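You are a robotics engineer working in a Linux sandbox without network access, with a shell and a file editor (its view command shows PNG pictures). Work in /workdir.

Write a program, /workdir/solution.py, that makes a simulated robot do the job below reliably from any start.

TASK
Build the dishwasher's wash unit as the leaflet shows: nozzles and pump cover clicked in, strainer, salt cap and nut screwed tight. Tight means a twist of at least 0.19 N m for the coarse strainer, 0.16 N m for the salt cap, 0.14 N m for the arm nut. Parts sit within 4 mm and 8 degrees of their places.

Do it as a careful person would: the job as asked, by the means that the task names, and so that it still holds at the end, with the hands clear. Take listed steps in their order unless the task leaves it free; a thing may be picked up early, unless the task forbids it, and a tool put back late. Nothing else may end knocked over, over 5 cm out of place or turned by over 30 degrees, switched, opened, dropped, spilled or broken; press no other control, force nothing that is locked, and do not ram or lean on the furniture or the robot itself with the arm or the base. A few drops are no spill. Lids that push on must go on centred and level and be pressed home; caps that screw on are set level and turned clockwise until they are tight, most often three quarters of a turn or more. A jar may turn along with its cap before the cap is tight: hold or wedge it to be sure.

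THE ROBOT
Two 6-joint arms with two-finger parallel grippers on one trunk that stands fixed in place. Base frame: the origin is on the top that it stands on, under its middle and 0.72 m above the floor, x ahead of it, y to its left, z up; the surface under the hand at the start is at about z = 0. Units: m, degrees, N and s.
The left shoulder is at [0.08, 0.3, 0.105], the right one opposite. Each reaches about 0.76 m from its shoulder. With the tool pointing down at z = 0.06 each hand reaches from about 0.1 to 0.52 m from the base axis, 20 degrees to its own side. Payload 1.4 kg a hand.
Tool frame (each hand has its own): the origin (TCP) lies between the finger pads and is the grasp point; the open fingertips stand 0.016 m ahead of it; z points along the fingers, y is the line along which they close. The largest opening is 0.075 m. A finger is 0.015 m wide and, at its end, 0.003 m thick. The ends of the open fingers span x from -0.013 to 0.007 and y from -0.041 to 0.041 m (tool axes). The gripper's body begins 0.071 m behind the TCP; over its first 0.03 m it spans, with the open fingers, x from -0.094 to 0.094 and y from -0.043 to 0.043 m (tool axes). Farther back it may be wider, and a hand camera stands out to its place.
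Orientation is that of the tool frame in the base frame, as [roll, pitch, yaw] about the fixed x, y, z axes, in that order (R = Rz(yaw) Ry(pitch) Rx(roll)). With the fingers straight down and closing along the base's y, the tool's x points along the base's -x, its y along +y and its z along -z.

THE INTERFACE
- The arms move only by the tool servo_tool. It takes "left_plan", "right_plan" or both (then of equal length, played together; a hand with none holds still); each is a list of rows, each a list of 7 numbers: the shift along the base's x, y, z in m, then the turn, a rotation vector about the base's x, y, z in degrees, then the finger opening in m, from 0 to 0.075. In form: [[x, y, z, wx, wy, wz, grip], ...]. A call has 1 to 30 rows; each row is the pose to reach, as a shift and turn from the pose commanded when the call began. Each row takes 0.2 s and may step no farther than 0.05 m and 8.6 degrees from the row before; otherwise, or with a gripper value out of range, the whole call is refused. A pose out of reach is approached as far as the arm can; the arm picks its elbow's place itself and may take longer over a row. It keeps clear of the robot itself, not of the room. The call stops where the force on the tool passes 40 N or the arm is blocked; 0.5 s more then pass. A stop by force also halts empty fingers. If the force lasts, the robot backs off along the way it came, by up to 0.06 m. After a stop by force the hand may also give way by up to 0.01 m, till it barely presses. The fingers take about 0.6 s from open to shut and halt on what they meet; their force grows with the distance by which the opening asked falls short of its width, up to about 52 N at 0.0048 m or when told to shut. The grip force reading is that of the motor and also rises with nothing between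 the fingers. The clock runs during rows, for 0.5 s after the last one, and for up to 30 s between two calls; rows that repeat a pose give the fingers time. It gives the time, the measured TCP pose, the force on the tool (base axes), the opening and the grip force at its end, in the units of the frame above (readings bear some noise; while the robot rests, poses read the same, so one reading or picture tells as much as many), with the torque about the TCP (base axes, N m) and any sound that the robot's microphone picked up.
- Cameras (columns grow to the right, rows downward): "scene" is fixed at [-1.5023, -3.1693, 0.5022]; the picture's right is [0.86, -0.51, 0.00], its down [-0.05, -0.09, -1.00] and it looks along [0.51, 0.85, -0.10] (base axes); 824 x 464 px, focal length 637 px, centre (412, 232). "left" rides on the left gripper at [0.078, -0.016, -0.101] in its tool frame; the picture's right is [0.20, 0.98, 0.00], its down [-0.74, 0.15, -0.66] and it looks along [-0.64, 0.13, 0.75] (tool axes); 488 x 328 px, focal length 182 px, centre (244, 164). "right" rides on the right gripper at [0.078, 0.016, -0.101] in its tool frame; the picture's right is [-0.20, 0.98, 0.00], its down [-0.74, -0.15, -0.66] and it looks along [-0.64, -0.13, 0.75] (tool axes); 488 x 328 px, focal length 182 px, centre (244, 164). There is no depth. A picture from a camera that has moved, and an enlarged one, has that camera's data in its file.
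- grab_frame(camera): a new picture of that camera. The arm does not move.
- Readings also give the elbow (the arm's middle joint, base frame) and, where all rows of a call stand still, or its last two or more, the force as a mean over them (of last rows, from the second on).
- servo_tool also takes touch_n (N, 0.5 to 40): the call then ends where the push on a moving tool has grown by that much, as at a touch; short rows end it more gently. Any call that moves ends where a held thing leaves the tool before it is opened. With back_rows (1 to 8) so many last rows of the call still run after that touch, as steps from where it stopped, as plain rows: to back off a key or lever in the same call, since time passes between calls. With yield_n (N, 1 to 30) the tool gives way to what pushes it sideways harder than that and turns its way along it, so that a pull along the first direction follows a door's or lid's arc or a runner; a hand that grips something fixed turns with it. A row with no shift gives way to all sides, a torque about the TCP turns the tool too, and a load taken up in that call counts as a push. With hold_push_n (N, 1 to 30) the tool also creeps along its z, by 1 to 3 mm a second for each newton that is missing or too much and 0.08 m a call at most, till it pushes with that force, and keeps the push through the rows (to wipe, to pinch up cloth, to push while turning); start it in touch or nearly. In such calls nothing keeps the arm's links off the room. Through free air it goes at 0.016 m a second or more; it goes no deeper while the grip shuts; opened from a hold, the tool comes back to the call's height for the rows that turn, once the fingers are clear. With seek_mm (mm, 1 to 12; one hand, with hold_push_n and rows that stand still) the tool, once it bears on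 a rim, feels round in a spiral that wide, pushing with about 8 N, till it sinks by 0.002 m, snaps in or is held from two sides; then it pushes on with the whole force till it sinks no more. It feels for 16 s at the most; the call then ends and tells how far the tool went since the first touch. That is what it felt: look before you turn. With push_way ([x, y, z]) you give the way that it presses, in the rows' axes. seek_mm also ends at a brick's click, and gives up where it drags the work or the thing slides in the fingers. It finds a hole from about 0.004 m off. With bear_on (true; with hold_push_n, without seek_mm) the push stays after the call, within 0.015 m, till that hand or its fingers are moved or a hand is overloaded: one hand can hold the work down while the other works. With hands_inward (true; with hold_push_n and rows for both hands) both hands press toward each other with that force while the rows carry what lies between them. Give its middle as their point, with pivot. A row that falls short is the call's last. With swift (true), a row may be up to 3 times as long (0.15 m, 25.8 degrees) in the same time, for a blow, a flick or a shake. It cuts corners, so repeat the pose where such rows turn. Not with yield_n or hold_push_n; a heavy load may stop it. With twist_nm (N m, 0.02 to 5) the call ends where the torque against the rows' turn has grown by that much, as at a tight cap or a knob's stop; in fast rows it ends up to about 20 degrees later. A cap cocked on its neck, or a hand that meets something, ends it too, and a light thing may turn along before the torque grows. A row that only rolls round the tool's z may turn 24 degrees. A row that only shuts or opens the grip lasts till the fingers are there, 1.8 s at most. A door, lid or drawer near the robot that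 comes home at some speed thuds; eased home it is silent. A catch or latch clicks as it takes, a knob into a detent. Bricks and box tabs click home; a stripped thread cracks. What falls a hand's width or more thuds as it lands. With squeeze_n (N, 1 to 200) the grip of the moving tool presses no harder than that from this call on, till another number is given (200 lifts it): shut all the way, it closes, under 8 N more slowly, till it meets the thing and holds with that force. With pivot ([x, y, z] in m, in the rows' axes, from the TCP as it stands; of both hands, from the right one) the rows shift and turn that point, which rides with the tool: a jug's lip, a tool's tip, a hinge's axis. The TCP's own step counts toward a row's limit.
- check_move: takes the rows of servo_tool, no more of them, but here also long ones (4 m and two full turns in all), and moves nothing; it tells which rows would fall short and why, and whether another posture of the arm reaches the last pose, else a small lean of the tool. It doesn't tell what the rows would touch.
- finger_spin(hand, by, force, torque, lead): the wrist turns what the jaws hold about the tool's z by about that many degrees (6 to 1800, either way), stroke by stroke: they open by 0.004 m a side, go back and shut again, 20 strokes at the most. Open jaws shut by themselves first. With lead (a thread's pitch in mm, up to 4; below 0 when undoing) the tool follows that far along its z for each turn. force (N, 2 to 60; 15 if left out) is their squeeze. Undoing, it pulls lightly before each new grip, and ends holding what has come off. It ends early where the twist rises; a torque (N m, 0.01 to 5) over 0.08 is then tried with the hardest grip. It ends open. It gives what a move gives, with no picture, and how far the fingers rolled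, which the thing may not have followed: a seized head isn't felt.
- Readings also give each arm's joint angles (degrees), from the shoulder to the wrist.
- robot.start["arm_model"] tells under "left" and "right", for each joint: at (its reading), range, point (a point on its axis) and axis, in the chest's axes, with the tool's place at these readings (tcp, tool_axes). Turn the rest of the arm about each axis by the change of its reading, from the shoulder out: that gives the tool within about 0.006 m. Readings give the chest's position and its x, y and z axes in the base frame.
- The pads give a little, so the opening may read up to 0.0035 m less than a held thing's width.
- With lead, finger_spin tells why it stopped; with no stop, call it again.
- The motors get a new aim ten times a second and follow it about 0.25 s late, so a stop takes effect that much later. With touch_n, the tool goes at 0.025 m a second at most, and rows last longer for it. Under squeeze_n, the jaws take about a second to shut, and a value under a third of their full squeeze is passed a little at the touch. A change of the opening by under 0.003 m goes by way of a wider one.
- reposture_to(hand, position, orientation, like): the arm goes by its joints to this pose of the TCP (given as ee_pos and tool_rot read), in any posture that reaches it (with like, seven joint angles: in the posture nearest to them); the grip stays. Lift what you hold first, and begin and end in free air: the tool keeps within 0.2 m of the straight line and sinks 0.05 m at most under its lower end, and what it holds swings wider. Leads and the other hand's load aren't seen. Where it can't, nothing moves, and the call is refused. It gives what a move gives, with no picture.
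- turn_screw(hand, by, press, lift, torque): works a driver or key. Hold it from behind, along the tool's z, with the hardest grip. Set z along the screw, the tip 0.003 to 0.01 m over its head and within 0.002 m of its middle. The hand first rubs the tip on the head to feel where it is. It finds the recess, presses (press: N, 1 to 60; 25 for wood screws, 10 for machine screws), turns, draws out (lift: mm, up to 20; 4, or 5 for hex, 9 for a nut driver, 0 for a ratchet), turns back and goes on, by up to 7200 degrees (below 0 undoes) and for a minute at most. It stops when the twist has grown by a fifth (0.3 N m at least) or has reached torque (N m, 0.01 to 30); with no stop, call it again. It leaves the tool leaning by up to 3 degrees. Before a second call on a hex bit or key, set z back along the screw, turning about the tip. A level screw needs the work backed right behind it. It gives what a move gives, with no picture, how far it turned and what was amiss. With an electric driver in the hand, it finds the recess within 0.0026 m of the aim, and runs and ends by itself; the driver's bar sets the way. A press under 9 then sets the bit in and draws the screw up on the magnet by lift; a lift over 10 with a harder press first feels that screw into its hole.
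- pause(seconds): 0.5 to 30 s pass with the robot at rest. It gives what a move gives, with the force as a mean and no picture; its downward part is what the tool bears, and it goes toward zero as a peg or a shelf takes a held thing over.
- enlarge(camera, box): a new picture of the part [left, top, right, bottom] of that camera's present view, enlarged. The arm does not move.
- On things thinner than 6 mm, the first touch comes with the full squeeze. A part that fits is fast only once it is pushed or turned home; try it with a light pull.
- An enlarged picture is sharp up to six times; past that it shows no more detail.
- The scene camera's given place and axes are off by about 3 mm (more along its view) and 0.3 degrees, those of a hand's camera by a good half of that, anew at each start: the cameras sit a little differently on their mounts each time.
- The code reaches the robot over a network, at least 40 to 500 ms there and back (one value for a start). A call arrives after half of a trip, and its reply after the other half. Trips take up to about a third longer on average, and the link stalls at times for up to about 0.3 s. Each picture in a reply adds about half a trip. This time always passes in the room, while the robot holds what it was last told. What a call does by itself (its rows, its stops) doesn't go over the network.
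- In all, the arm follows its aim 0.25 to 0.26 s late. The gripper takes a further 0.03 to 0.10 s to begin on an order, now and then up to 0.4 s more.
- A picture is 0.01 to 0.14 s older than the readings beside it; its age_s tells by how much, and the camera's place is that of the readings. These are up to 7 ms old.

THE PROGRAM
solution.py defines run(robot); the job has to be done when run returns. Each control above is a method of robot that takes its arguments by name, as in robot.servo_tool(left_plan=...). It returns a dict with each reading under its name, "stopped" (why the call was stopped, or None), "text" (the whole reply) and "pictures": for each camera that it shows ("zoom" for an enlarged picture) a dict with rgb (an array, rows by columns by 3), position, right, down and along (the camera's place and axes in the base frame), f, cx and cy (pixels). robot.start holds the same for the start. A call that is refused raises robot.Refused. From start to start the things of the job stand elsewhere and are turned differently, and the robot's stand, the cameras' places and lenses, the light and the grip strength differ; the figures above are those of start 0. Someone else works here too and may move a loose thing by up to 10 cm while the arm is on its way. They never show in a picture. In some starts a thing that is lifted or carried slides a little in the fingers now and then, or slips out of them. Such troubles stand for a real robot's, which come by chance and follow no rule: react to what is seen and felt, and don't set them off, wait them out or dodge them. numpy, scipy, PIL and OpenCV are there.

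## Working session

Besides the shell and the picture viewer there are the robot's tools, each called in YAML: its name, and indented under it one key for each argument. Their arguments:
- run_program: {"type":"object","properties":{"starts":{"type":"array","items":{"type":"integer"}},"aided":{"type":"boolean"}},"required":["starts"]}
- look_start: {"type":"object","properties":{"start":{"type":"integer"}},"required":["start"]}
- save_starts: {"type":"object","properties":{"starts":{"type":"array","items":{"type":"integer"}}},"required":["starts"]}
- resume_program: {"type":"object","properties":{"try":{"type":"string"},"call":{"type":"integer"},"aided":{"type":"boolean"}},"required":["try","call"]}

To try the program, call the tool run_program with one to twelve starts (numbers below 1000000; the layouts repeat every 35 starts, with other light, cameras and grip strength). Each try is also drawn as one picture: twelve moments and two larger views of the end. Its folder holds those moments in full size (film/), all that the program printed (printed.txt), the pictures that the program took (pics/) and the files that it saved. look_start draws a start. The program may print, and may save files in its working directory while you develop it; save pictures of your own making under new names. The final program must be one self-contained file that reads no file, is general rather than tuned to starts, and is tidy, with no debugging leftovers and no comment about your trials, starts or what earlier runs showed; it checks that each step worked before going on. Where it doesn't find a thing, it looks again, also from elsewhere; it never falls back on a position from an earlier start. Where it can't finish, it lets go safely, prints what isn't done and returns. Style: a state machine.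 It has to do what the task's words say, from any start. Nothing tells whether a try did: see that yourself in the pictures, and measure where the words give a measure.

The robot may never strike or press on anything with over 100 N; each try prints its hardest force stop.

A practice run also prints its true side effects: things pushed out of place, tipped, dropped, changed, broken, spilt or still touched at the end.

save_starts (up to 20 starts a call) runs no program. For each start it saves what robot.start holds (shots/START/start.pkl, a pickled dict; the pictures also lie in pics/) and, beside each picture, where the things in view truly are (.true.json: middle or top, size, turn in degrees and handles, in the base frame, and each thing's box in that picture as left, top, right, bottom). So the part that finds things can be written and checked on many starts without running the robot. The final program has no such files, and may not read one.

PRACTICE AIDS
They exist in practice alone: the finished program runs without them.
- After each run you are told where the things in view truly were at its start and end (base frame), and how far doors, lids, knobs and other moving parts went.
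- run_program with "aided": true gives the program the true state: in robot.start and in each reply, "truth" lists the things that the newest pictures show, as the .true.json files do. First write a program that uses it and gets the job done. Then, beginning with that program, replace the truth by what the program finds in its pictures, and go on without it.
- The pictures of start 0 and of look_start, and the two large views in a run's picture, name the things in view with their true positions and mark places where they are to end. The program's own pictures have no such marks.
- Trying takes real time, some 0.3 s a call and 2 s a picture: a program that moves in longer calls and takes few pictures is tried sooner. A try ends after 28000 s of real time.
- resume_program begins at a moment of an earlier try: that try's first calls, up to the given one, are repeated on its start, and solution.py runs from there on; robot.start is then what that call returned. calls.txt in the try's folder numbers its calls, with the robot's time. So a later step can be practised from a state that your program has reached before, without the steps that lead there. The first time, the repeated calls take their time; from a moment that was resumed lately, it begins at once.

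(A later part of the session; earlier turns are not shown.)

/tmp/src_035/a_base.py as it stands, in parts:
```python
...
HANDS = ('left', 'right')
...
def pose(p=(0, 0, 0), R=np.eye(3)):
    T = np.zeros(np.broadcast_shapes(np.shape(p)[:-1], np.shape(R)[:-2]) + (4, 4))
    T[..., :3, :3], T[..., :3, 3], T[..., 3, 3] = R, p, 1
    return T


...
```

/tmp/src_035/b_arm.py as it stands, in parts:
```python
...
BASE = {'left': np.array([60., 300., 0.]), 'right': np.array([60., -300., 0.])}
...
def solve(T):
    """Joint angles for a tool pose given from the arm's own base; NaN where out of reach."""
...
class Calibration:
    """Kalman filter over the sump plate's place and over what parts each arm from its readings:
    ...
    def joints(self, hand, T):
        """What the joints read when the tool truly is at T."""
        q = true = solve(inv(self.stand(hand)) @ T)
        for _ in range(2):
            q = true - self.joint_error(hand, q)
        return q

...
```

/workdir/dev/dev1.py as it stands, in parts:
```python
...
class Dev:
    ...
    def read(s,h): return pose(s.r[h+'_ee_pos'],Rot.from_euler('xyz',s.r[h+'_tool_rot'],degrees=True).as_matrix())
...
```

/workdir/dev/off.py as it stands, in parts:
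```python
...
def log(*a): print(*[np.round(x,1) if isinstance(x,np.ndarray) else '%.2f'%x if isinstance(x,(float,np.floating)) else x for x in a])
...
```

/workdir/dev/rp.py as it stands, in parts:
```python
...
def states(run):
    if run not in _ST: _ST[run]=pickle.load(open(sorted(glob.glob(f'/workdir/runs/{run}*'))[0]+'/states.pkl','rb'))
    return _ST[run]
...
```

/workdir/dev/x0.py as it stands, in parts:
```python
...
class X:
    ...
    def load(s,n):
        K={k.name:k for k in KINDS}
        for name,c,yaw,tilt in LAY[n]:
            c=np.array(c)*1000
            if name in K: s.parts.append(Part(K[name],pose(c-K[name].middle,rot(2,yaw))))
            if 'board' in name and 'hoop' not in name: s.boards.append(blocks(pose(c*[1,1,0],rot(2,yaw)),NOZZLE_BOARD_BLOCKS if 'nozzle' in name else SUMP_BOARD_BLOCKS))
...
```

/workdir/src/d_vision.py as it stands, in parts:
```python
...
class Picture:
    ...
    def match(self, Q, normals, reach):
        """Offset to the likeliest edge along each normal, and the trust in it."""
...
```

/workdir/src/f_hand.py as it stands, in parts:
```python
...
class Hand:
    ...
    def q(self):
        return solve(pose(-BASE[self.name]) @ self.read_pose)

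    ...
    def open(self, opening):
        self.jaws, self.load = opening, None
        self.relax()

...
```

```bash
cd /workdir; cp -r src /tmp/src_040; W=200 dev/lg 040_start2 352 415 "inspect|settle|^[0-9|]* sight l|^[0-9|]* sight r"
```

```text
352|482 == CHECK
354|482 plate 0.86 [ 0.2  0.1 -0.6  0.1  0.   0. ]
354|482 seat 0.86 [-0.3  0.2 -0.5] yaw 0.0
355|482 check bearing ring 0.84 [ 0.1 -0.  -0. ] tilt 0.2 TRUE [232.   9.  88.] y62 t0
355|482 == NEXT
355|482 == PLAN
355|482 plan wash arm right cost 1.9 lean 10 hole 0 rest None at [492.3 -25.1  16.2]
355|482 == APPROACH
359|488 recheck 0.92 [ 2.7 -1.4  1.2] tilt 2 TRUE [495. -20.  19.] y-87 t0
359|488 == GRIP
364|493 close [2.1 1.2 4.8] F -0.70
364|493 TROUBLE GRIP the fingers met something on their way down
364|493 == RECOVER
365|494 == NEXT
365|494 == PLAN
365|494 plan wash arm left cost 3.7 lean 40 hole 0 rest None at [495.  -26.5  17.4]
365|494 == APPROACH
370|506 recheck 0.85 [-1.6 -1.1  2.3] tilt 0 TRUE [493. -21.  19.] y-87 t0
370|506 == GRIP
373|509 close [ 0.4 -0.5 -0.1] F 0.60
374|510 shut 43.50 40.90
375|511   strain left [ 4.3 -1.7 10.1] 1.30 F [ 1.6  0.2 -0.7]
377|511 held 0.65 0.65 [1.7 0.1 0.7 0.2 0.  0.6]
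377|511 == CARRY
378|511 carry cost 3.4 heading 135.00 97.50
379|517 == LINE_UP
381|517 plate 0.99 [-0.1 -0.1  0.2 -0.  -0.2  0.2]
381|517 seat 0.99 [0.3 0.3 0.3] yaw 0.0
383|517 held 0.60 0.68 [ 1.8 -0.8  2.7  0.3 11.2  0.3]
383|517 == NEXT
383|517 == CARRY
384|517 carry cost 5.0 heading 127.50 90.00
385|519 == LINE_UP
388|520 plate 0.35 [ 0.   0.1 -0.6 -0.  -0.1  0.1]
388|520 seat 0.34 [ 0.5 -0.2 -0.9] yaw 0.0
388|520 TROUBLE LINE_UP the seat of the wash arm is not where it was
388|520 == RECOVER
389|521 == FIND_PLATE
389|521 travel left cost 6.5 top 245
390|524 arrived off [-4.6  1.9 -5.9] [-0.2, 0.2, -2.2]
391|527 arrived off [ 3.9 -0.1  5.4] [0.5, -0.8, -2.1]
392|527 plate left (30, 170, 175) 0.46 [235.8   1.5  -5.4] -159.21
395|535 plate right (30, 170, 175) 0.55 [228.4   6.6  -0. ] -156.76
395|535 == CALIBRATE
413|572 TROUBLE CALIBRATE the sump plate is not where it was
413|572 == RECOVER
414|575 == FIND_PLATE
415|578 travel left cost 10.0 top 253
353|510 near [ 0.3 -0.6] 125.31 F 0.80
354|511 lower 117 [ 0.6 -0.2] 117.55 F -0.80 
355|513 lower 99.70 [0.2 0.5] 100.81 F 0.30 
356|515 lower 82.40 [ 0.1 -0. ] 84.13 F 2.70 
357|516 == RELEASE
359|518 == CHECK
361|518 plate 0.82 [ 0.  -0.9 -0.1 -0.1 -0.1 -0.2]
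361|518 seat 0.83 [ 0.5 -0.2 -0.1] yaw 0.0
362|518 check bearing ring 0.85 [-0.3  0.3 -0.3] tilt 0.3 TRUE [ 218. -107.   88.] y31 t0
362|518 == NEXT
362|518 == PLAN
362|518 plan wash arm right cost 1.3 lean 15 hole 0 rest None at [ 425.8 -145.7   19.8]
362|518 == APPROACH
366|525 recheck 0.94 [-2.6 -2.3  0.3] tilt 0 TRUE [ 442. -145.   19.] y-81 t0
366|525 == GRIP
368|527 close [-0.1  0.6  0.5] F 0.50
369|529 shut 47.60 34.30
372|530 held 0.93 0.93 [0.6 0.3 0.1 0.5 0.  0.4]
372|530 == CARRY
373|530 carry cost 0.3 heading 0.00 7.50
374|534 == LINE_UP
377|535 plate 0.82 [ 0.3 -0.4 -0.7 -0.  -0.2  0.1]
377|535 seat 0.83 [ 0.1 -0.6 -0.8] yaw 0.0
379|535 held 0.91 0.91 [ 0.1  0.  -0.2  0.1 -0.   0. ]
379|535 sight [ 21.6  67.7 -70.4]
379|535 == INSERT
381|537 near [ 0.3 -0.2] 124.99 F -2.10
382|539 lower 117 [0.4 0.7] 119.16 F -0.20 
383|540 lower 103.65 [0.5 0.7] 104.06 F -0.70 
384|542 lower 90.30 [-0.1  0.5] 92.95 F 1.40 
385|543 == RELEASE
387|545 == CHECK
389|545 plate 0.82 [ 0.5 -0.4 -1.4 -0.2 -0.2  0.2]
389|545 seat 0.82 [-0.2 -0.1 -1.6] yaw -0.5
390|545 check wash arm 0.90 [ 0.8 -0.5  1.2] tilt 0.5 TRUE [ 218. -108.   99.] y-97 t0
390|545 == NEXT
390|545 == PLAN
390|545 plan thrust washer right cost 0.8 lean 0 hole 0 rest None at [ 370.9 -501.4   18. ]
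390|545 == APPROACH
393|554 recheck 0.68 [-6.4  3.1  4.6] tilt 0 TRUE [ 385. -495.   18.] y-89 t0
393|554 == GRIP
396|557 close [-0.  -0.2 -0.1] F -0.10
397|559 shut 30.70 34.50
399|560 held 0.78 0.78 [ 0.8  0.3  0.7  0.3 -0.4  0. ]
399|560 == CARRY
400|560 carry cost 2.4 heading 0.00 142.50
401|568 == LINE_UP
404|568 plate 0.79 [ 0.5  0.7 -1.1  0.  -0.1  0.1]
404|568 seat 0.79 [-0.5  0.3 -1. ] yaw -0.5
405|568 held 0.74 0.74 [-0.2 -0.   0.2  0.1  0.   0. ]
405|568 sight [ 16.5  50.2 -84.9]
405|568 == INSERT
409|572 near [-0.4 -0.1] 124.85 F -1.60
410|574 lower 117 [ 0.2 -0.9] 118.72 F -1.10 
411|575 lower 109.30 [ 0.2 -0.3] 112.36 F 3.10 
412|576 == RELEASE
414|578 == CHECK
```

```bash
cd /workdir; cat > dev/lg <<'E'
#!/bin/bash
# lg RUN from to [exclude-regex]
awk -F'|' -v a=$2 -v b=$3 '$1+0>=a && $1+0<=b' /workdir/runs/$1/log.txt | grep -v -E "${4:-inspect|settle|==|^[0-9|]* sight }" | cut -c1-${W:-170}
E
dev/lg 040_start2 359 364 XXX; cat dev/v.py; sed -n 1,12p dev/off.py | cut -c1-200; sed -n 360,366p runs/040_start2/calls.txt | cut -c1-220
```

```text
359|488 recheck 0.92 [ 2.7 -1.4  1.2] tilt 2 TRUE [495. -20.  19.] y-87 t0
359|488 == GRIP
361|490   settle [-0.7 -0.4 -9.6]
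363|492   settle [0.5 0.2 3.6]
364|493   settle [2.1 1.2 4.8]
364|493 close [2.1 1.2 4.8] F -0.70
364|493 TROUBLE GRIP the fingers met something on their way down
364|493 == RECOVER
# usage: v.py RUN out cols idx [scale]  (idx over pictures; prefix c for call numbers range a:b)
import sys,glob,pickle,cv2,numpy as np;sys.path.insert(0,'/workdir/dev')
from mos import mosaic
P=pickle.load(open(glob.glob(f'/workdir/runs/{sys.argv[1]}*')[0]+'/pics.pkl','rb'));a=sys.argv[4]
if a[0]=='c': C=set(eval('list(np.r_[%s])'%a[1:]));idx=[i for i,p in enumerate(P) if p['call'] in C]
else: idx=eval('list(np.r_[%s])'%a.replace('N',str(len(P))))
ims=[]
for i in idx:
    im=cv2.imdecode(P[i]['png'],1)
    if 'raw' not in sys.argv:
      for U,col in zip(P[i].get('drawn',[])[::-1][:3],((0,255,0),(255,0,255),(0,255,255))):
        for u in U: cv2.circle(im,(int(u[0]*16),int(u[1]*16)),10,col,-1,cv2.LINE_AA,4)
    ims.append(im)
print(len(P),len(ims));mosaic(ims,int(sys.argv[3]),'/workdir/pics/'+sys.argv[2]+'.png',scale=float(sys.argv[5]) if len(sys.argv)>5 else 1,labels=['%d c%d'%(i,P[i]['call']) for i in idx])
# offline helpers: exec(open('dev/off.py').read())
import glob,pickle,sys
for _f in sorted(glob.glob('/workdir/src/[a-z]_*.py')): exec(compile(open(_f).read(),_f,'exec'))
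np.set_printoptions(precision=2,suppress=True,linewidth=220)
def log(*a): print(*[np.round(x,1) if isinstance(x,np.ndarray) else '%.2f'%x if isinstance(x,(float,np.floating)) else x for x in a])
sys.path.insert(0,'/workdir/dev')
from mos import mosaic
def revive(d):
    p=Picture.__new__(Picture);p.__dict__.update({k:v for k,v in d.items() if k not in('png','free','shape','drawn')})
    p.rgb=cv2.imdecode(d['png'],1);p.free=np.unpackbits(d['free'])[:d['shape'][0]*d['shape'][1]].reshape(d['shape']).astype(bool)
    p.smooth=cv2.GaussianBlur(p.rgb.astype(np.float32),(0,0),.6);p.directions=None;p.__dict__.setdefault("screens",[]);return p
_C={}
360 489.7 s servo_tool
361 490.5 s servo_tool
362 491.3 s servo_tool
363 492.1 s servo_tool
364 492.9 s servo_tool
365 494.3 s servo_tool
366 501.4 s servo_tool
```

```bash
cd /workdir; sed -n 1,75p src/b_arm.py; sed -n 55,118p src/e_plan.py
```

```text
# ---------------------------------------------------------------- arm kinematics

BASE = {'left': np.array([60., 300., 0.]), 'right': np.array([60., -300., 0.])}
MOUNT = {'left': pose([78, -16, -100.3], turn([-34.35, -27.95, 74.70])),
         'right': pose([78, 16, -100.3], turn([-29.52, -36.24, 96.83]))}
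DOWN = np.diag([-1., 1., -1.])
JOINT_LOW = np.array([-140, -88, 2, -88, -88, -118])
JOINT_HIGH = np.array([140, 118, 175, 88, 88, 118])
SHOULDER, UPPER_ARM = np.array([20., 0, 105]), np.array([0., 0, 264])
FOREARM, WRIST, GRIPPER = np.array([245., 0, 60]), np.array([74., 0, 0]), np.array([44., 0, 166.4])


def chain(q):
    """Joint points, the wrist link's axes and the tool pose, from the arm's own base."""
    waist, fore = rot(2, q[..., 0]), q[..., 1] + q[..., 2] - 90
    link = waist @ rot(1, fore + q[..., 3])
    steps = [waist @ SHOULDER, waist @ rot(1, q[..., 1]) @ UPPER_ARM, waist @ rot(1, fore) @ FOREARM, link @ WRIST]
    points = np.cumsum(np.stack(steps, -2), -2)
    R = link @ rot(2, q[..., 4]) @ rot(0, q[..., 5]) @ rot(1, 90)
    return points, link, pose(points[..., 3, :] + R @ GRIPPER, R)


def solve(T):
    """Joint angles for a tool pose given from the arm's own base; NaN where out of reach."""
    R = T[..., :3, :3]
    wrist = T[..., :3, 3] - R @ GRIPPER
    waist = bearing(wrist)
    L = rot(2, -waist) @ R
    pitch = np.arctan2(-L[..., 2, 2], L[..., 0, 2])
    side = np.arcsin(np.clip(L[..., 1, 2], -1, 1)) / RAD
    r = norm(wrist[..., :2]) - SHOULDER[0] - WRIST[0] * np.cos(pitch)
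    z = wrist[..., 2] - SHOULDER[2] + WRIST[0] * np.sin(pitch)
    a, b, d = norm(UPPER_ARM), norm(FOREARM), np.hypot(r, z)
    with np.errstate(invalid='ignore'):
        upper = 90 - (np.arctan2(z, r) + np.arccos((a * a + d * d - b * b) / (2 * a * d))) / RAD
        elbow = 180 - (np.arccos((a * a + b * b - d * d) / (2 * a * b)) - np.arctan2(FOREARM[2], FOREARM[0])) / RAD
    M = np.swapaxes(rot(1, pitch / RAD) @ rot(2, side), -1, -2) @ L
    roll = np.arctan2(M[..., 1, 0], -M[..., 2, 0]) / RAD
    return np.stack([waist, upper, elbow, pitch / RAD - upper - elbow + 90, side, roll], -1)


def slack(q):
    """Degrees left to the nearest joint limit."""
    return np.nan_to_num(np.minimum(q - JOINT_LOW, JOINT_HIGH - q).min(-1), nan=-99)


def weight_torques(q):
    points, link, T = chain(q)
    hand = points[..., 3:, :] + 60 * T[..., None, :3, 2]
    middles = np.concatenate([(points[..., :-1, :] + points[..., 1:, :]) / 2, hand], -2)
    weights = 9.81e-3 * np.array([1.4, 1., .5, .9])
    torques = np.zeros(q.shape)
    for j in range(4):
        lever = weights[j:] @ (middles[..., j:, :] - points[..., j:j + 1, :])
        axis = link[..., :, 2 if j == 3 else 1]
        torques[..., j + 1] = lever[..., 0] * axis[..., 1] - lever[..., 1] * axis[..., 0]
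    return torques


def aimed(hand, point, lean=0., yaw=0.):
    """Tool pose at a point: fingers down, leaning away from the arm's base."""
    return pose(point, rot(2, bearing(point - BASE[hand])) @ rot(1, -lean) @ rot(2, yaw) @ DOWN)


class Calibration:
    """Kalman filter over the sump plate's place and over what parts each arm from its readings:
    joint offsets, flex under weight, joint gains, the stand and the camera's mount."""
    MEAN = np.r_[[0] * 6, 0, .1, .1, .35, .4, 0, [0] * 18]
    SPREAD = np.r_[.7, 1, 1.7, 2.3, 1.7, 1.5, 0, .05, .1, .25, .4, 0, [1] * 6,
                   7, 4, 2, .5, .8, .1, 1.2, 1.2, 1.2, .12, .12, .12]
    OWN = {'left': slice(0, 30), 'right': slice(30, 60)}

    def __init__(self):
        self.x = np.r_[self.MEAN, self.MEAN, 0, 0, 0]
        self.P = np.diag(np.r_[self.SPREAD, self.SPREAD, 1, 1, 1] ** 2)


def tightness(clear, wanted):
    """Cost of a clearance: nothing beyond twice what is wanted, steep past the touch."""
    share = clear / wanted
    return .1 * (2 - share).clip(0) + wanted * (1 - share).clip(0) ** 2 + 4 * (-clear).clip(0)


def shunning(poses, T):
    """Cost of being near a pose at which something went wrong."""
    apart = (poses - T)[..., :3, :]
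    return 5 * np.exp(-(norm(apart[..., 3]) / 50) ** 2 - (apart[..., :3] ** 2).sum((-2, -1)) / .5)


class Room:
    """The obstacles as now known. Past the patch of table that the kit covers, nothing is known."""

    def __init__(self, calibration, obstacles, patch, setbacks=()):
        self.calibration, self.obstacles, self.setbacks = calibration, obstacles, setbacks
        self.fence = ConvexHull(patch).equations

    def outside(self, points):
        return (points[..., :2] @ self.fence[:, :2].T + self.fence[:, 2]).max(-1)

    def cost(self, hand, poses, balls, spare=1):
        """How bad each tool pose is, by joint limits, clearances and reaching into the unknown."""
        shape, poses = poses.shape[:-2], poses.reshape(-1, 4, 4)
        q = self.calibration.joints(hand, poses)
        free = slack(q)
        costs = np.where(free > spare, 3 * (1 - free / 12).clip(0) ** 2 + .3 * (1 - free / 40).clip(0), UNFIT)
        fit = np.flatnonzero(costs < UNFIT)
        for k in np.array_split(fit, len(fit) // 100 + 1) if len(fit) else ():
            costs[k] += self.crowding(hand, poses[k], q[k], balls)
        costs += sum(shunning(poses, T) for T in self.setbacks)
        return costs.clip(None, UNFIT).reshape(shape)

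    def screening(self, eyes, point, size):
        """Cost of looking from each eye at a thing of some size, by the obstacles in the way."""
        rows = self.obstacles[(sideways(point, self.obstacles) < 160) & (self.obstacles[:, 7] > point[2] + 20)]
        t = np.linspace(.2, .9, 8)
        clear = distances(point + t[:, None] * (eyes - point)[:, None], rows).min(-1, initial=99)
        return 4 * (1 - (clear / ((1 - t) * size / 2 + 4)).min(1)).clip(0, 2)

    def crowding(self, hand, poses, q, balls):
        joints, link, _ = chain(q + self.calibration.joint_error(hand, q))
        joints = place(self.calibration.stand(hand), joints)
        shoulder, elbow, wrist, roll = np.moveaxis(joints, 1, 0)
        points = place(poses, balls[:, :3])
        cost = tightness(from_segment(points, shoulder, elbow) - balls[:, 3] - 44, 14).max(1)
        arm = np.stack([wrist, roll, roll + 72 * link[:, :, 2], (elbow + 3 * wrist) / 4], 1)
        points = np.concatenate([points, arm], 1)
        radii, wanted = np.r_[balls[:, 3], [36] * 4], np.r_[balls[:, 4], [20] * 4]
        cost += tightness(points[..., 2] - radii, wanted).max(1)
        reach = norm(points[..., :2] - poses[:, None, :2, 3]).max() + 30
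        near = self.obstacles[sideways(poses[:, :3, 3], self.obstacles).min(0) < reach + 30]
        low = points[..., 2].min(0) - radii < near[:, 7, None] + 2 * wanted
        for row, k in zip(near, low):
            if k.any():
                cost += tightness(distances(points[:, k], row[None])[..., 0] - radii[k], wanted[k]).max(1)
        height = points[..., 2] - radii
        beyond = self.outside(points) + radii - np.interp(height, [0, 125, 170, 300], [25, 30, 80, 130])
        return cost + (beyond.max(1).clip(0) / 25) ** 2
```

```bash
cd /workdir; sed -i "s#glob.glob(f'/workdir/runs/{sys.argv\[1\]}\*')\[0\]#sorted(glob.glob(f'/workdir/runs/{sys.argv[1]}*'))[0]#" dev/v.py; sed -n 13,30p dev/off.py | cut -c1-220; python dev/v.py 040_start2 a 3 c377,383,388,392,395 0.8
```

```text
def pic(run,call):
    if run not in _C: _C[run]=pickle.load(open(sorted(glob.glob(f'/workdir/runs/{run}*'))[0]+'/pics.pkl','rb'))
    return revive([d for d in _C[run] if d['call']==call][0])
def drawn(p):
    im=p.rgb.copy()
    for U,col in zip(p.__dict__.get('drawn',[])[::-1][:3],((0,255,0),(255,0,255),(0,255,255))):
        for u in U: cv2.circle(im,(int(u[0]*16),int(u[1]*16)),10,col,-1,cv2.LINE_AA,4)
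    return im
def sheet(ps,cols=3,name='a',scale=1,labels=None): mosaic([drawn(p) if hasattr(p,'rgb') else p for p in ps],cols,f'/workdir/pics/{name}.png',scale=scale,labels=labels)
LAYS=pickle.load(open('/workdir/dev/layouts.pkl','rb'))
exec(open('/workdir/dev/laytxt.py').read())
def old(n,cal):
    L=pickle.load(open(glob.glob(f'/workdir/runs/0[01][901]_start{n}')[0]+'/log.pkl','rb'))
    ps=[Picture(list(r['pictures'].values())[0],list(r['pictures'])[0],75,cal) for k,r in L if k=='pic']
    for p in ps: p.wood=wood_shade(p)
    return ps
KN={k.name:k for k in LEAFLET}
def oldcal(n):
188 5
```

View /workdir/pics/a.png

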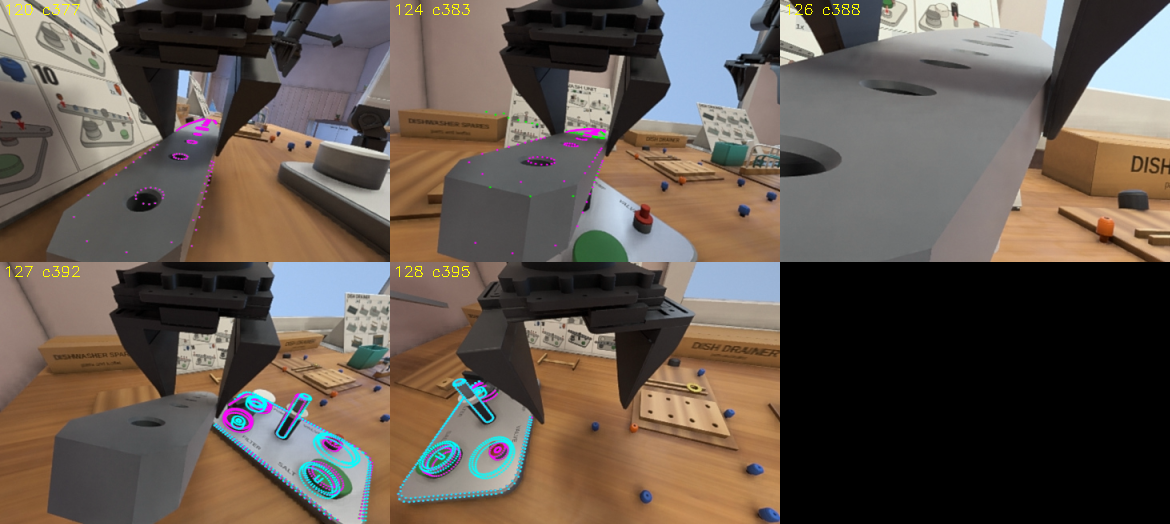

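```bash
cd /workdir; export OMP_NUM_THREADS=1; cat > /tmp/q.py <<'E'
exec(open('/workdir/dev/off.py').read())
import re
rows=[]
for d in sorted(glob.glob('/workdir/runs/040_*')):
    S=pickle.load(open(d+'/states.pkl','rb'));L=open(d+'/log.txt').read().split('\n')
    for (n,s),(n2,s2) in zip(S,S[1:]):
        if n in('GRIP','INSERT'):
            h=s['hand'];name=HANDS[h];cal=Calibration();cal.x=s['x']
            t=s['task']
            if n=='GRIP': T=s['loose'][t[1]][1]@t[7];q=cal.joints(name,T[None])[0]
            else: q=solve(pose(-BASE[name])@s['hands'][h]['ordered'])
            E=[];
            for l in L:
                m=re.match(r'(\d+)\|\d+ +(settle|close|near) \[([^\]]*)\]',l)
                if m and s['calls']<int(m[1])<=s2['calls'] and m[2]=='settle': E.append(np.abs([float(x) for x in m[3].split()]).max())
            rows.append((q[2],max(E,default=0),len(E),n=='GRIP',q[3],q[4]))
rows=np.array(rows)
for a,b in zip([0,20,25,30,35,40,50,60,80,100,120],[20,25,30,35,40,50,60,80,100,120,180]):
    r=rows[(rows[:,0]>=a)&(rows[:,0]<b)]
    if len(r): print(a,b,len(r),'max err mean %.1f max %.1f'%(r[:,1].mean(),r[:,1].max()),'nudges %.1f'%r[:,2].mean())
print(rows[rows[:,1]>2.5].round(1))
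E
python /tmp/q.py
```

```text
25 30 2 max err mean 2.4 max 2.4 nudges 3.0
30 35 3 max err mean 5.1 max 9.6 nudges 2.0
35 40 2 max err mean 0.4 max 0.8 nudges 0.5
40 50 13 max err mean 2.6 max 5.3 nudges 2.5
50 60 21 max err mean 2.0 max 5.2 nudges 2.0
60 80 52 max err mean 1.3 max 6.4 nudges 1.7
80 100 96 max err mean 1.1 max 8.3 nudges 1.4
100 120 97 max err mean 0.9 max 3.8 nudges 1.3
120 180 61 max err mean 0.8 max 4.5 nudges 1.2
[[ 98.9   4.1   2.    1.   19.8 -10.8]
 [ 77.6   4.4   3.    0.   36.6   2.3]
 [ 31.2   5.6   3.    0.   50.7  -9.1]
 [ 53.4   5.2   3.    0.   42.6   1.6]
 [ 46.2   3.3   3.    1.   48.5 -21.9]
 [ 45.7   3.4   3.    0.   59.  -46.2]
 [ 46.9   5.3   3.    0.   57.7 -48.4]
 [ 55.2   2.9   3.    0.   65.2 -49.1]
 [ 56.3   4.7   3.    0.   65.  -49.2]
 [ 80.4   2.9   3.    1.   46.3   0.4]
 [114.1   3.8   2.    1.   43.2 -10. ]
 [ 51.6   2.7   3.    1.   57.9  23.7]
 [122.    4.5   3.    0.   72.9  51.1]
 [ 88.5   8.3   3.    0.   68.    2.3]
 [ 65.3   6.4   3.    1.   43.7   4.7]
 [ 87.6   3.2   2.    1.   55.4   2.1]
 [ 73.9   4.2   2.    1.   63.5 -15.1]
 [133.    3.3   2.    1.   40.3   8.8]
 [ 76.1   2.8   3.    0.   76.9  -1.6]
 [ 32.4   9.6   3.    1.   76.6  11.1]
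 [ 85.5   6.9   3.    1.   27.2 -13.4]
 [111.8   3.7   2.    1.   42.7 -10.7]
 [ 86.1   3.6   3.    1.   33.2  -2.5]
 [ 42.7   4.4   2.    1.   69.4   9.3]
 [ 49.3   3.1   3.    1.   65.2 -18.8]
 [ 59.9   4.2   3.    1.   60.5   1.3]
 [ 95.4   8.    2.    1.   21.1 -30.2]
 [ 95.5   2.6   2.    1.   21.  -30.1]
 [ 53.9   3.3   3.    0.   71.8   0.8]]
```

```bash
cd /workdir; W=150 dev/lg 040_start1 300 345 "inspect|settle|^[0-9|]* (sight|==|plate|seat|held)" | head -30; echo ......; W=150 dev/lg 040_start1 620 860 "settle|^[0-9|]* (sight|==|plate|seat|press|lower|near|close|inspect)" | head -90
```

```text
307|528 near [0.1 0.4] 32.53 F -0.20
308|529 lower 26.60 [-0.3  0.1] 29.33 F -0.10 
309|531 press [-0.2 -0.7] 24.66 F 0.20
310|532 press [ 0.2 -0.8] 24.06 F 1.80
311|534  # servo_tool  heard: snap
311|534 press [-1.1 -0.4] 22.77 F 2.80
312|535 eased [-1.2 -0.5] 23.06 F -2.10 tips 11.0 probe 0
317|538 check pump cover 0.80 [ 0.1 -0.2 -0.6] tilt 0.7 TRUE [ 201. -254.   39.] y16 t0
317|538 plan arm pillar left cost 1.1 lean 40 hole 0 rest None at [208.5  97.7  24.1]
320|548 recheck 0.00 [ 4.5 -1.4  3. ] tilt 70 TRUE [307.   8.  14.] y-176 t90
320|548 TROUBLE the arm pillar is not where it was 0.00
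326|560 plan arm pillar right cost 3.5 lean -55 hole 0 rest None at [306.8   5.9  13.9]
330|571 recheck 0.59 [-0.1  0.4 -1.2] tilt 90 TRUE [307.   8.  14.] y-176 t90
335|577 close [-0.1  0.9 -0.5] F 0.70
336|579 shut 26.50 38.20
339|580 carry cost 2.0 heading 82.50 0.00
344|590 near [-0.3  0.1] 126.84 F -0.30
345|592 lower 117 [ 0.4 -0.6] 117.83 F 0.70 
......
620|1044 check spray nozzle 0.65 [ 0.7  0.1 -1. ] tilt 1.3 TRUE [ 248. -131.  109.] y173 t2
620|1044 plan spray nozzle right cost 0.6 lean 10 hole 48 rest None at [ 379.3 -262.3   11.2]
623|1051 recheck 0.67 [ 3.7 -0.1 -2.8] tilt 0 TRUE [ 382. -260.   11.] y88 t0
626|1056 shut 13.50 35.80
628|1058 held 0.85 0.85 [-0.1  0.3  0.8  0.4  0.3  0. ]
629|1058 carry cost 0.6 heading 97.50 67.50
633|1062 held 0.86 0.86 [ 0.  -0.  -0.   0.   0.1 -0. ]
639|1071  # servo_tool  heard: snap
640|1072 eased [ 0.6 -1. ] 98.43 F -1.30 tips 13.9 probe 0
645|1075 check spray nozzle 0.71 [ 1.   1.  -1.3] tilt 0.9 TRUE [ 247. -227.  109.] y138 t1
645|1075 plan spray nozzle right cost 20.4 lean 105 hole 86 rest [138.7  38.5  11.2] at [ 366.  -438.6   15.5]
648|1097 recheck 0.47 [ 4.1 -2.6 -2.1] tilt 89 TRUE [ 371. -440.   15.] y89 t90
651|1102 shut 13.50 36.10
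653|1104 held 0.14 0.29 [ -1.5   2.3  -6.9   0.  -23.6   0. ]
655|1106  # servo_tool stopped in row 1 (right hand): the held thing left the tool; the commanded pose is now the measured one 
656|1108 TROUBLE SET_DOWN the spray nozzle slipped out
666|1123 plan spray nozzle right cost 20.4 lean 105 hole 86 rest [138.7  38.5  11.2] at [ 368.9 -439.4   15.6]
669|1143 recheck 0.44 [ 1.   0.3 -2.5] tilt 89 TRUE [ 370. -439.   16.] y90 t90
673|1149 shut 13.60 34.30
675|1151 held 0.40 0.47 [-4.3  0.6 -1.5  1.   3.1  0. ]
678|1158 held 0.57 0.63 [-1.1 -0.2 -2.6  2.   4.8  0. ]
682|1163 set down [1.9 1.1 0.7] F 0.30
685|1167 plan spray nozzle left cost 12.9 lean 90 hole 86 rest [294.9 246.4  19.2] at [150.3  45.2  10.2]
685|1167 turning right 1.33 -182.01 -92.01 14
687|1193 arm 0.86 -182.33
694|1210 plan spray nozzle left cost 10.7 lean 90 hole 86 rest [294.9 246.4  19.2] at [150.3  45.2  10.2]
698|1238 recheck 0.48 [ 2.6 -1.1 -2.6] tilt 84 TRUE [153.  45.   8.] y124 t90
698|1238 plan spray nozzle right cost 0.6 lean 10 hole 86 rest None at [ 199.7 -402.9   11.1]
702|1249 recheck 0.71 [ 2.2 -6.9 -3.6] tilt 0 TRUE [ 202. -406.   11.] y-169 t0
706|1257 shut 13.50 35.00
708|1258 held 0.85 0.84 [-0.9  0.2  2.6  0.3  0.6  0. ]
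709|1258 carry cost 0.6 heading 30.00 97.50
713|1265 held 0.87 0.87 [-0.4  0.   0.4 -0.  -0.1  0. ]
720|1276  # servo_tool  heard: snap
721|1277 eased [0.8 0.3] 97.33 F -0.30 tips 11.2 probe 0
726|1280 check spray nozzle 0.73 [ 0.4  0.8 -1.3] tilt 1.4 TRUE [ 334. -181.  109.] y-70 t2
726|1280 plan spray nozzle left cost 7.9 lean -50 hole 124 rest None at [152.8  44.    7.5]
730|1297 recheck 0.51 [-2.8 -3.3  1.1] tilt 89 TRUE [153.  45.   8.] y124 t90
733|1303 shut 13.60 35.10
735|1305 held 0.64 0.68 [ 3.2  0.4  0.4  0.3 -1.  -0. ]
736|1305 carry cost 8.3 heading 67.50 0.00
742|1316 held 0.66 0.59 [ 0.1 -0.1  0.3 -0.2  0.4 -0. ]
755|1336 unclicked 124 27.05 -0.00 tips 18.8 TRUE [ 374. -183.  110.] y40 t1 seat [ 372.9 -180.2   95.4]
756|1339 BACK OFF spray nozzle 1 119.32 0.00
760|1340 held 0.63 0.64 [-0.1  0.1 -0.5  0.1  0.1  0. ]
764|1343 held 0.63 0.63 [-0.1  0.  -0.2  0.1  0.  -0. ]
769|1350  # servo_tool  left hand out of reach, approached as far as the arm can: row 2 (row 2: joint 6 at its end (1 is at the shoulder); short by 0.
780|1369 unclicked 124 27.82 -0.00 tips 19.6 TRUE [ 372. -192.  110.] y41 t1 seat [ 370.2 -190.5   95.1]
781|1372 BACK OFF spray nozzle 2 124.57 -0.70
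785|1373 held 0.59 0.61 [-0.1  0.  -0.2 -0.2  0.  -0. ]
786|1376   strain left [-4.7 -3.8 -6.6] 1.72 F [-3.2  2.7 -0.1]
789|1376 held 0.65 0.67 [ 0.1 -0.   0.3  0.4 -0.2  0. ]
790|1379  # servo_tool  left hand out of reach, approached as far as the arm can: row 2 (row 2: joint 6 at its end (1 is at the shoulder); short by 0.
792|1380  # servo_tool  left hand out of reach, approached as far as the arm can: row 1 (row 1: joint 6 at its end (1 is at the shoulder); short by 0.
794|1383  # servo_tool  left hand out of reach, approached as far as the arm can: row 3 (row 3: joint 6 at its end (1 is at the shoulder); short by 0.
796|1386  # servo_tool  left hand out of reach, approached as far as the arm can: row 3 (row 3: joint 6 at its end (1 is at the shoulder); short by 0.
798|1388  # servo_tool  left hand out of reach, approached as far as the arm can: row 2 (row 2: joint 6 at its end (1 is at the shoulder); short by 0.
800|1391  # servo_tool  left hand out of reach, approached as far as the arm can: row 1 (row 1: joint 6 at its end (1 is at the shoulder); short by 0.
802|1393  # servo_tool  left hand out of reach, approached as far as the arm can: row 1 (row 1: joint 6 at its end (1 is at the shoulder); short by 0.
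804|1395 unclicked 124 27.67 -0.00 tips 19.5 TRUE [ 371. -198.  109.] y40 t1 seat [ 370.  -196.4   95.1]
805|1397 BACK OFF spray nozzle 3 100.07 1.10
806|1398  # servo_tool  left hand out of reach, approached as far as the arm can: row 1 (row 1: joint 6 at its end (1 is at the shoulder); short by 0.
809|1398 held 0.60 0.61 [-0.   0.  -0.1  0.6  0.  -0. ]
823|1422  # servo_tool  left hand out of reach, approached as far as the arm can: row 1 (row 1: joint 6 at its end (1 is at the shoulder); short by 0.
824|1422 unclicked 124 27.77 -0.00 tips 19.6 TRUE [ 371. -193.  108.] y41 t2 seat [ 371.9 -189.6   95.5]
825|1424 BACK OFF spray nozzle 4 95.88 3.20
826|1425   strain left [-0.9 -8.1 43.7] 6.76 F [-2.8  1.4 -0.1]
829|1425 held 0.61 0.52 [-0.   0.  -0.1  0.2 -0.1  0. ]
830|1428   strain left [  1.6 -10.1  50.3] 8.15 F [-4.8  2.3  0. ]
831|1429   strain left [  3.7 -10.9  52.1] 8.88 F [ 1.3 -2.7  0.5]
832|1430   strain left [  6.  -11.8  53.1] 9.66 F [-6.4  3.4 -0.9]
833|1431   strain left [  7.9 -11.8  53.5] 9.67 F [-3.   0.   0.4]
834|1433   strain left [ 10.  -10.1  48.6] 8.96 F [-2.4 -0.2  0.7]
835|1438   strain left [11.9 -7.4 47. ] 8.43 F [-2.6 -0.4  1.5]
845|1452 unclicked 124 27.90 -0.00 tips 19.7 TRUE [ 372. -187.  107.] y41 t2 seat [ 375.2 -181.7   92.1]
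846|1455 BACK OFF spray nozzle 5 98.23 2.70
847|1456   strain left [ 3.9 -8.8 35.6] 6.34 F [-3.   0.1  1.3]
850|1456 held 0.59 0.56 [-0.  -0.  -0.1  0.3  0.2  0. ]
851|1458   strain left [ 6.6 -6.8 46.1] 7.88 F [-2.7 -1.   1.1]
852|1459   strain left [ 9.1 -7.5 51.5] 8.63 F [ 1.1 -2.5  0.3]
853|1460   strain left [11.7 -8.6 53.5] 9.39 F [-5.6  0.5 -1. ]
854|1461   strain left [14.3 -9.6 54.6] 10.25 F [-7.2  1.2 -1.1]
855|1464   strain left [ 3.1 -3.1 22.8] 3.39 F [-1.3  0.6  2.9]
855|1464 BACK OFF spray nozzle 6 96.41 2.90
856|1464 travel left cost 53.7 top 216
857|1473   strain left [ -8.5 -11.5  48.9] 8.61 F [ 0.  -0.8  0.9]
858|1474   strain left [-7.3 -9.6 29.5] 9.62 F [ 2.3  5.5 13.3]
858|1474 arrived off [  8.    9.1 -28.7] [2.3, 5.5, 13.3]
859|1476  # servo_tool stopped in row 4 (left hand): the force on the tool passed its limit at 43 N (the readings are from after the stop); the comman
859|1476 TROUBLE SET_DOWN the left hand was stopped in row 4 (left hand): the force on the tool passed its limit at 43 N (the readings are from after 
```

```bash
cd /workdir; W=230 dev/lg 040_start1 742 808 "settle|^[0-9|]* (sight|==|plate|seat|held)" | sed 's/left hand out of reach, approached as far as the arm can//' | cut -c1-190; W=150 dev/lg 040_start1 860 960 "settle|^[0-9|]* (sight|==|plate|seat|held|near|close|inspect)" | head -30;  python dev/v.py 040_start1 a 3 c755,780,804,824,675,653 0.8
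```

```text
744|1320 near [0.  0.2] 108.09 F -0.60
745|1322 lower 100.30 [-0.  -0.2] 103.02 F 0.60 
746|1323 press [ 0.1 -0.2] 102.53 F 1.00
747|1325 press [ 0.3 -0.8] 101.73 F 2.50
748|1326 press [ 0.2 -2.4] 100.93 F 4.00
749|1328 press [-0.3 -2.2] 100.22 F 3.10
750|1330 press [ 0.3 -2.6] 99.45 F 4.30
751|1331 press [-0.3 -2.4] 98.58 F 4.70
752|1333 press [ 0.4 -1.5] 97.96 F 5.10
753|1334 press [-0.4 -2.4] 97.49 F 6.50
754|1336 press [ 0.4 -2.2] 96.77 F 8.50
755|1336 unclicked 124 27.05 -0.00 tips 18.8 TRUE [ 374. -183.  110.] y40 t1 seat [ 372.9 -180.2   95.4]
756|1339 BACK OFF spray nozzle 1 119.32 0.00
768|1349 near [-0.7  0.1] 106.92 F 1.00
769|1350  # servo_tool  : row 2 (row 2: joint 6 at its end (1 is at the shoulder); short by 0.004 m and 1.0 degrees)
769|1350 lower 100.30 [0.1 0.2] 105.14 F 0.70 
770|1355 lower 100.30 [ 0.7 -0.8] 102.89 F 0.10 wiggled
771|1356 press [ 0.6 -1.4] 101.66 F 2.30
772|1358 press [-0.9 -2.2] 100.81 F 1.60
773|1360 press [ 0.2 -0.9] 101.13 F 1.90
774|1361 press [-0.5 -1.7] 99.34 F 3.20
775|1363 press [ 0.2 -1. ] 98.79 F 5.10
776|1364 press [ 0.2 -1.6] 98.10 F 4.70
777|1366 press [-0.8 -3.4] 97.66 F 6.70
778|1367 press [ 0.4 -1.8] 96.58 F 4.80
779|1369 press [ 0.7 -1.4] 96.35 F 6.00
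780|1369 unclicked 124 27.82 -0.00 tips 19.6 TRUE [ 372. -192.  110.] y41 t1 seat [ 370.2 -190.5   95.1]
781|1372 BACK OFF spray nozzle 2 124.57 -0.70
786|1376   strain left [-4.7 -3.8 -6.6] 1.72 F [-3.2  2.7 -0.1]
790|1379  # servo_tool  : row 2 (row 2: joint 6 at its end (1 is at the shoulder); short by 0.007 m and 1.0 degrees)
792|1380  # servo_tool  : row 1 (row 1: joint 6 at its end (1 is at the shoulder); short by 0.004 m and 1.0 degrees)
793|1382 near [0.7 1. ] 108.78 F -0.20
794|1383  # servo_tool  : row 3 (row 3: joint 6 at its end (1 is at the shoulder); short by 0.004 m and 1.0 degrees)
794|1383 lower 100.30 [0.7 0.5] 103.76 F 0.70 
795|1384 press [-0.6  0.6] 103.68 F -0.70
796|1386  # servo_tool  : row 3 (row 3: joint 6 at its end (1 is at the shoulder); short by 0.003 m and 1.0 degrees)
796|1386 press [-0.4  0.6] 101.48 F 2.00
797|1387 press [-0.3 -0.7] 99.73 F 2.10
798|1388  # servo_tool  : row 2 (row 2: joint 6 at its end (1 is at the shoulder); short by 0.003 m and 1.0 degrees)
798|1388 press [ 0.2 -0.3] 99.63 F 1.40
799|1390 press [ 0.  -1.3] 97.92 F 2.90
800|1391  # servo_tool  : row 1 (row 1: joint 6 at its end (1 is at the shoulder); short by 0.004 m and 1.0 degrees)
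800|1391 press [ 0.1 -1.2] 98.12 F 3.00
801|1392 press [ 0.5 -1.1] 97.46 F 3.10
802|1393  # servo_tool  : row 1 (row 1: joint 6 at its end (1 is at the shoulder); short by 0.004 m and 1.0 degrees)
802|1393 press [ 0.6 -1. ] 97.46 F 3.50
803|1395 press [ 1.3 -0.6] 96.41 F 4.30
804|1395 unclicked 124 27.67 -0.00 tips 19.5 TRUE [ 371. -198.  109.] y40 t1 seat [ 370.  -196.4   95.1]
805|1397 BACK OFF spray nozzle 3 100.07 1.10
806|1398  # servo_tool  : row 1 (row 1: joint 6 at its end (1 is at the shoulder); short by 0.01 m and 2.0 degrees)
862|1480 arrived off [ 4.1 -2.7 -5.7] [0.5, 0.2, 0.0]
866|1485   strain left [-0.8  2.2 -8. ] 0.64 F [0.3 2.  5.1]
866|1485 set down [ 0.5 -0.5  2.6] F 5.10
869|1489 plan spray nozzle left cost 8.9 lean -50 hole 124 rest None at [150.5  40.4  11.7]
872|1497 recheck 0.56 [ 2.7 -0.7 -2.6] tilt 89 TRUE [154.  44.   8.] y124 t90
876|1504 shut 13.60 35.90
879|1505 carry cost 3.8 heading 60.00 0.00
892|1526 lower 100.30 [ 0.3 -1.3] 103.78 F 0.70 
893|1528 press [ 0. -2.] 101.51 F 2.70
894|1530 press [-0.2 -1.9] 100.91 F 2.10
895|1531 press [-0.7 -1.7] 100.06 F 1.70
896|1532 press [-0.  -1.2] 99.13 F 3.40
897|1534 press [-0.3 -1.8] 98.09 F 4.50
898|1535 press [ 0.7 -1.7] 97.58 F 5.90
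899|1537 press [ 0.3 -2.8] 96.84 F 7.00
900|1538 press [ 0.9 -2.4] 96.05 F 9.60
901|1540 press [ 0.5 -2.8] 95.90 F 8.70
902|1540 unclicked 124 28.40 -0.00 tips 20.1 TRUE [ 369. -143.  110.] y53 t2 seat [ 367.4 -140.    95.6]
903|1544 BACK OFF spray nozzle 1 116.01 0.00
911|1551 lower 100.30 [-1.2 -0.9] 103.61 F -0.40 
912|1552 press [ 0.3 -0.2] 101.67 F 1.10
913|1554 press [ 0.3 -2.4] 99.52 F 2.90
914|1556 press [-0.1 -2.7] 99.03 F 2.80
915|1557 press [ 0.5 -2.2] 98.12 F 4.40
916|1559 press [-0.1 -2.4] 97.06 F 4.60
917|1560 press [-0.2 -2.4] 95.48 F 4.40
918|1562 press [ 0.7 -1.4] 95.11 F 6.30
919|1563 press [-0.3 -1.8] 93.54 F 7.00
920|1565 press [-0.1 -2.3] 92.48 F 8.50
921|1565 unclicked 124 28.84 -0.00 tips 20.4 TRUE [ 366. -139.  106.] y53 t1 seat [ 363.9 -136.9   95. ]
277 6
```

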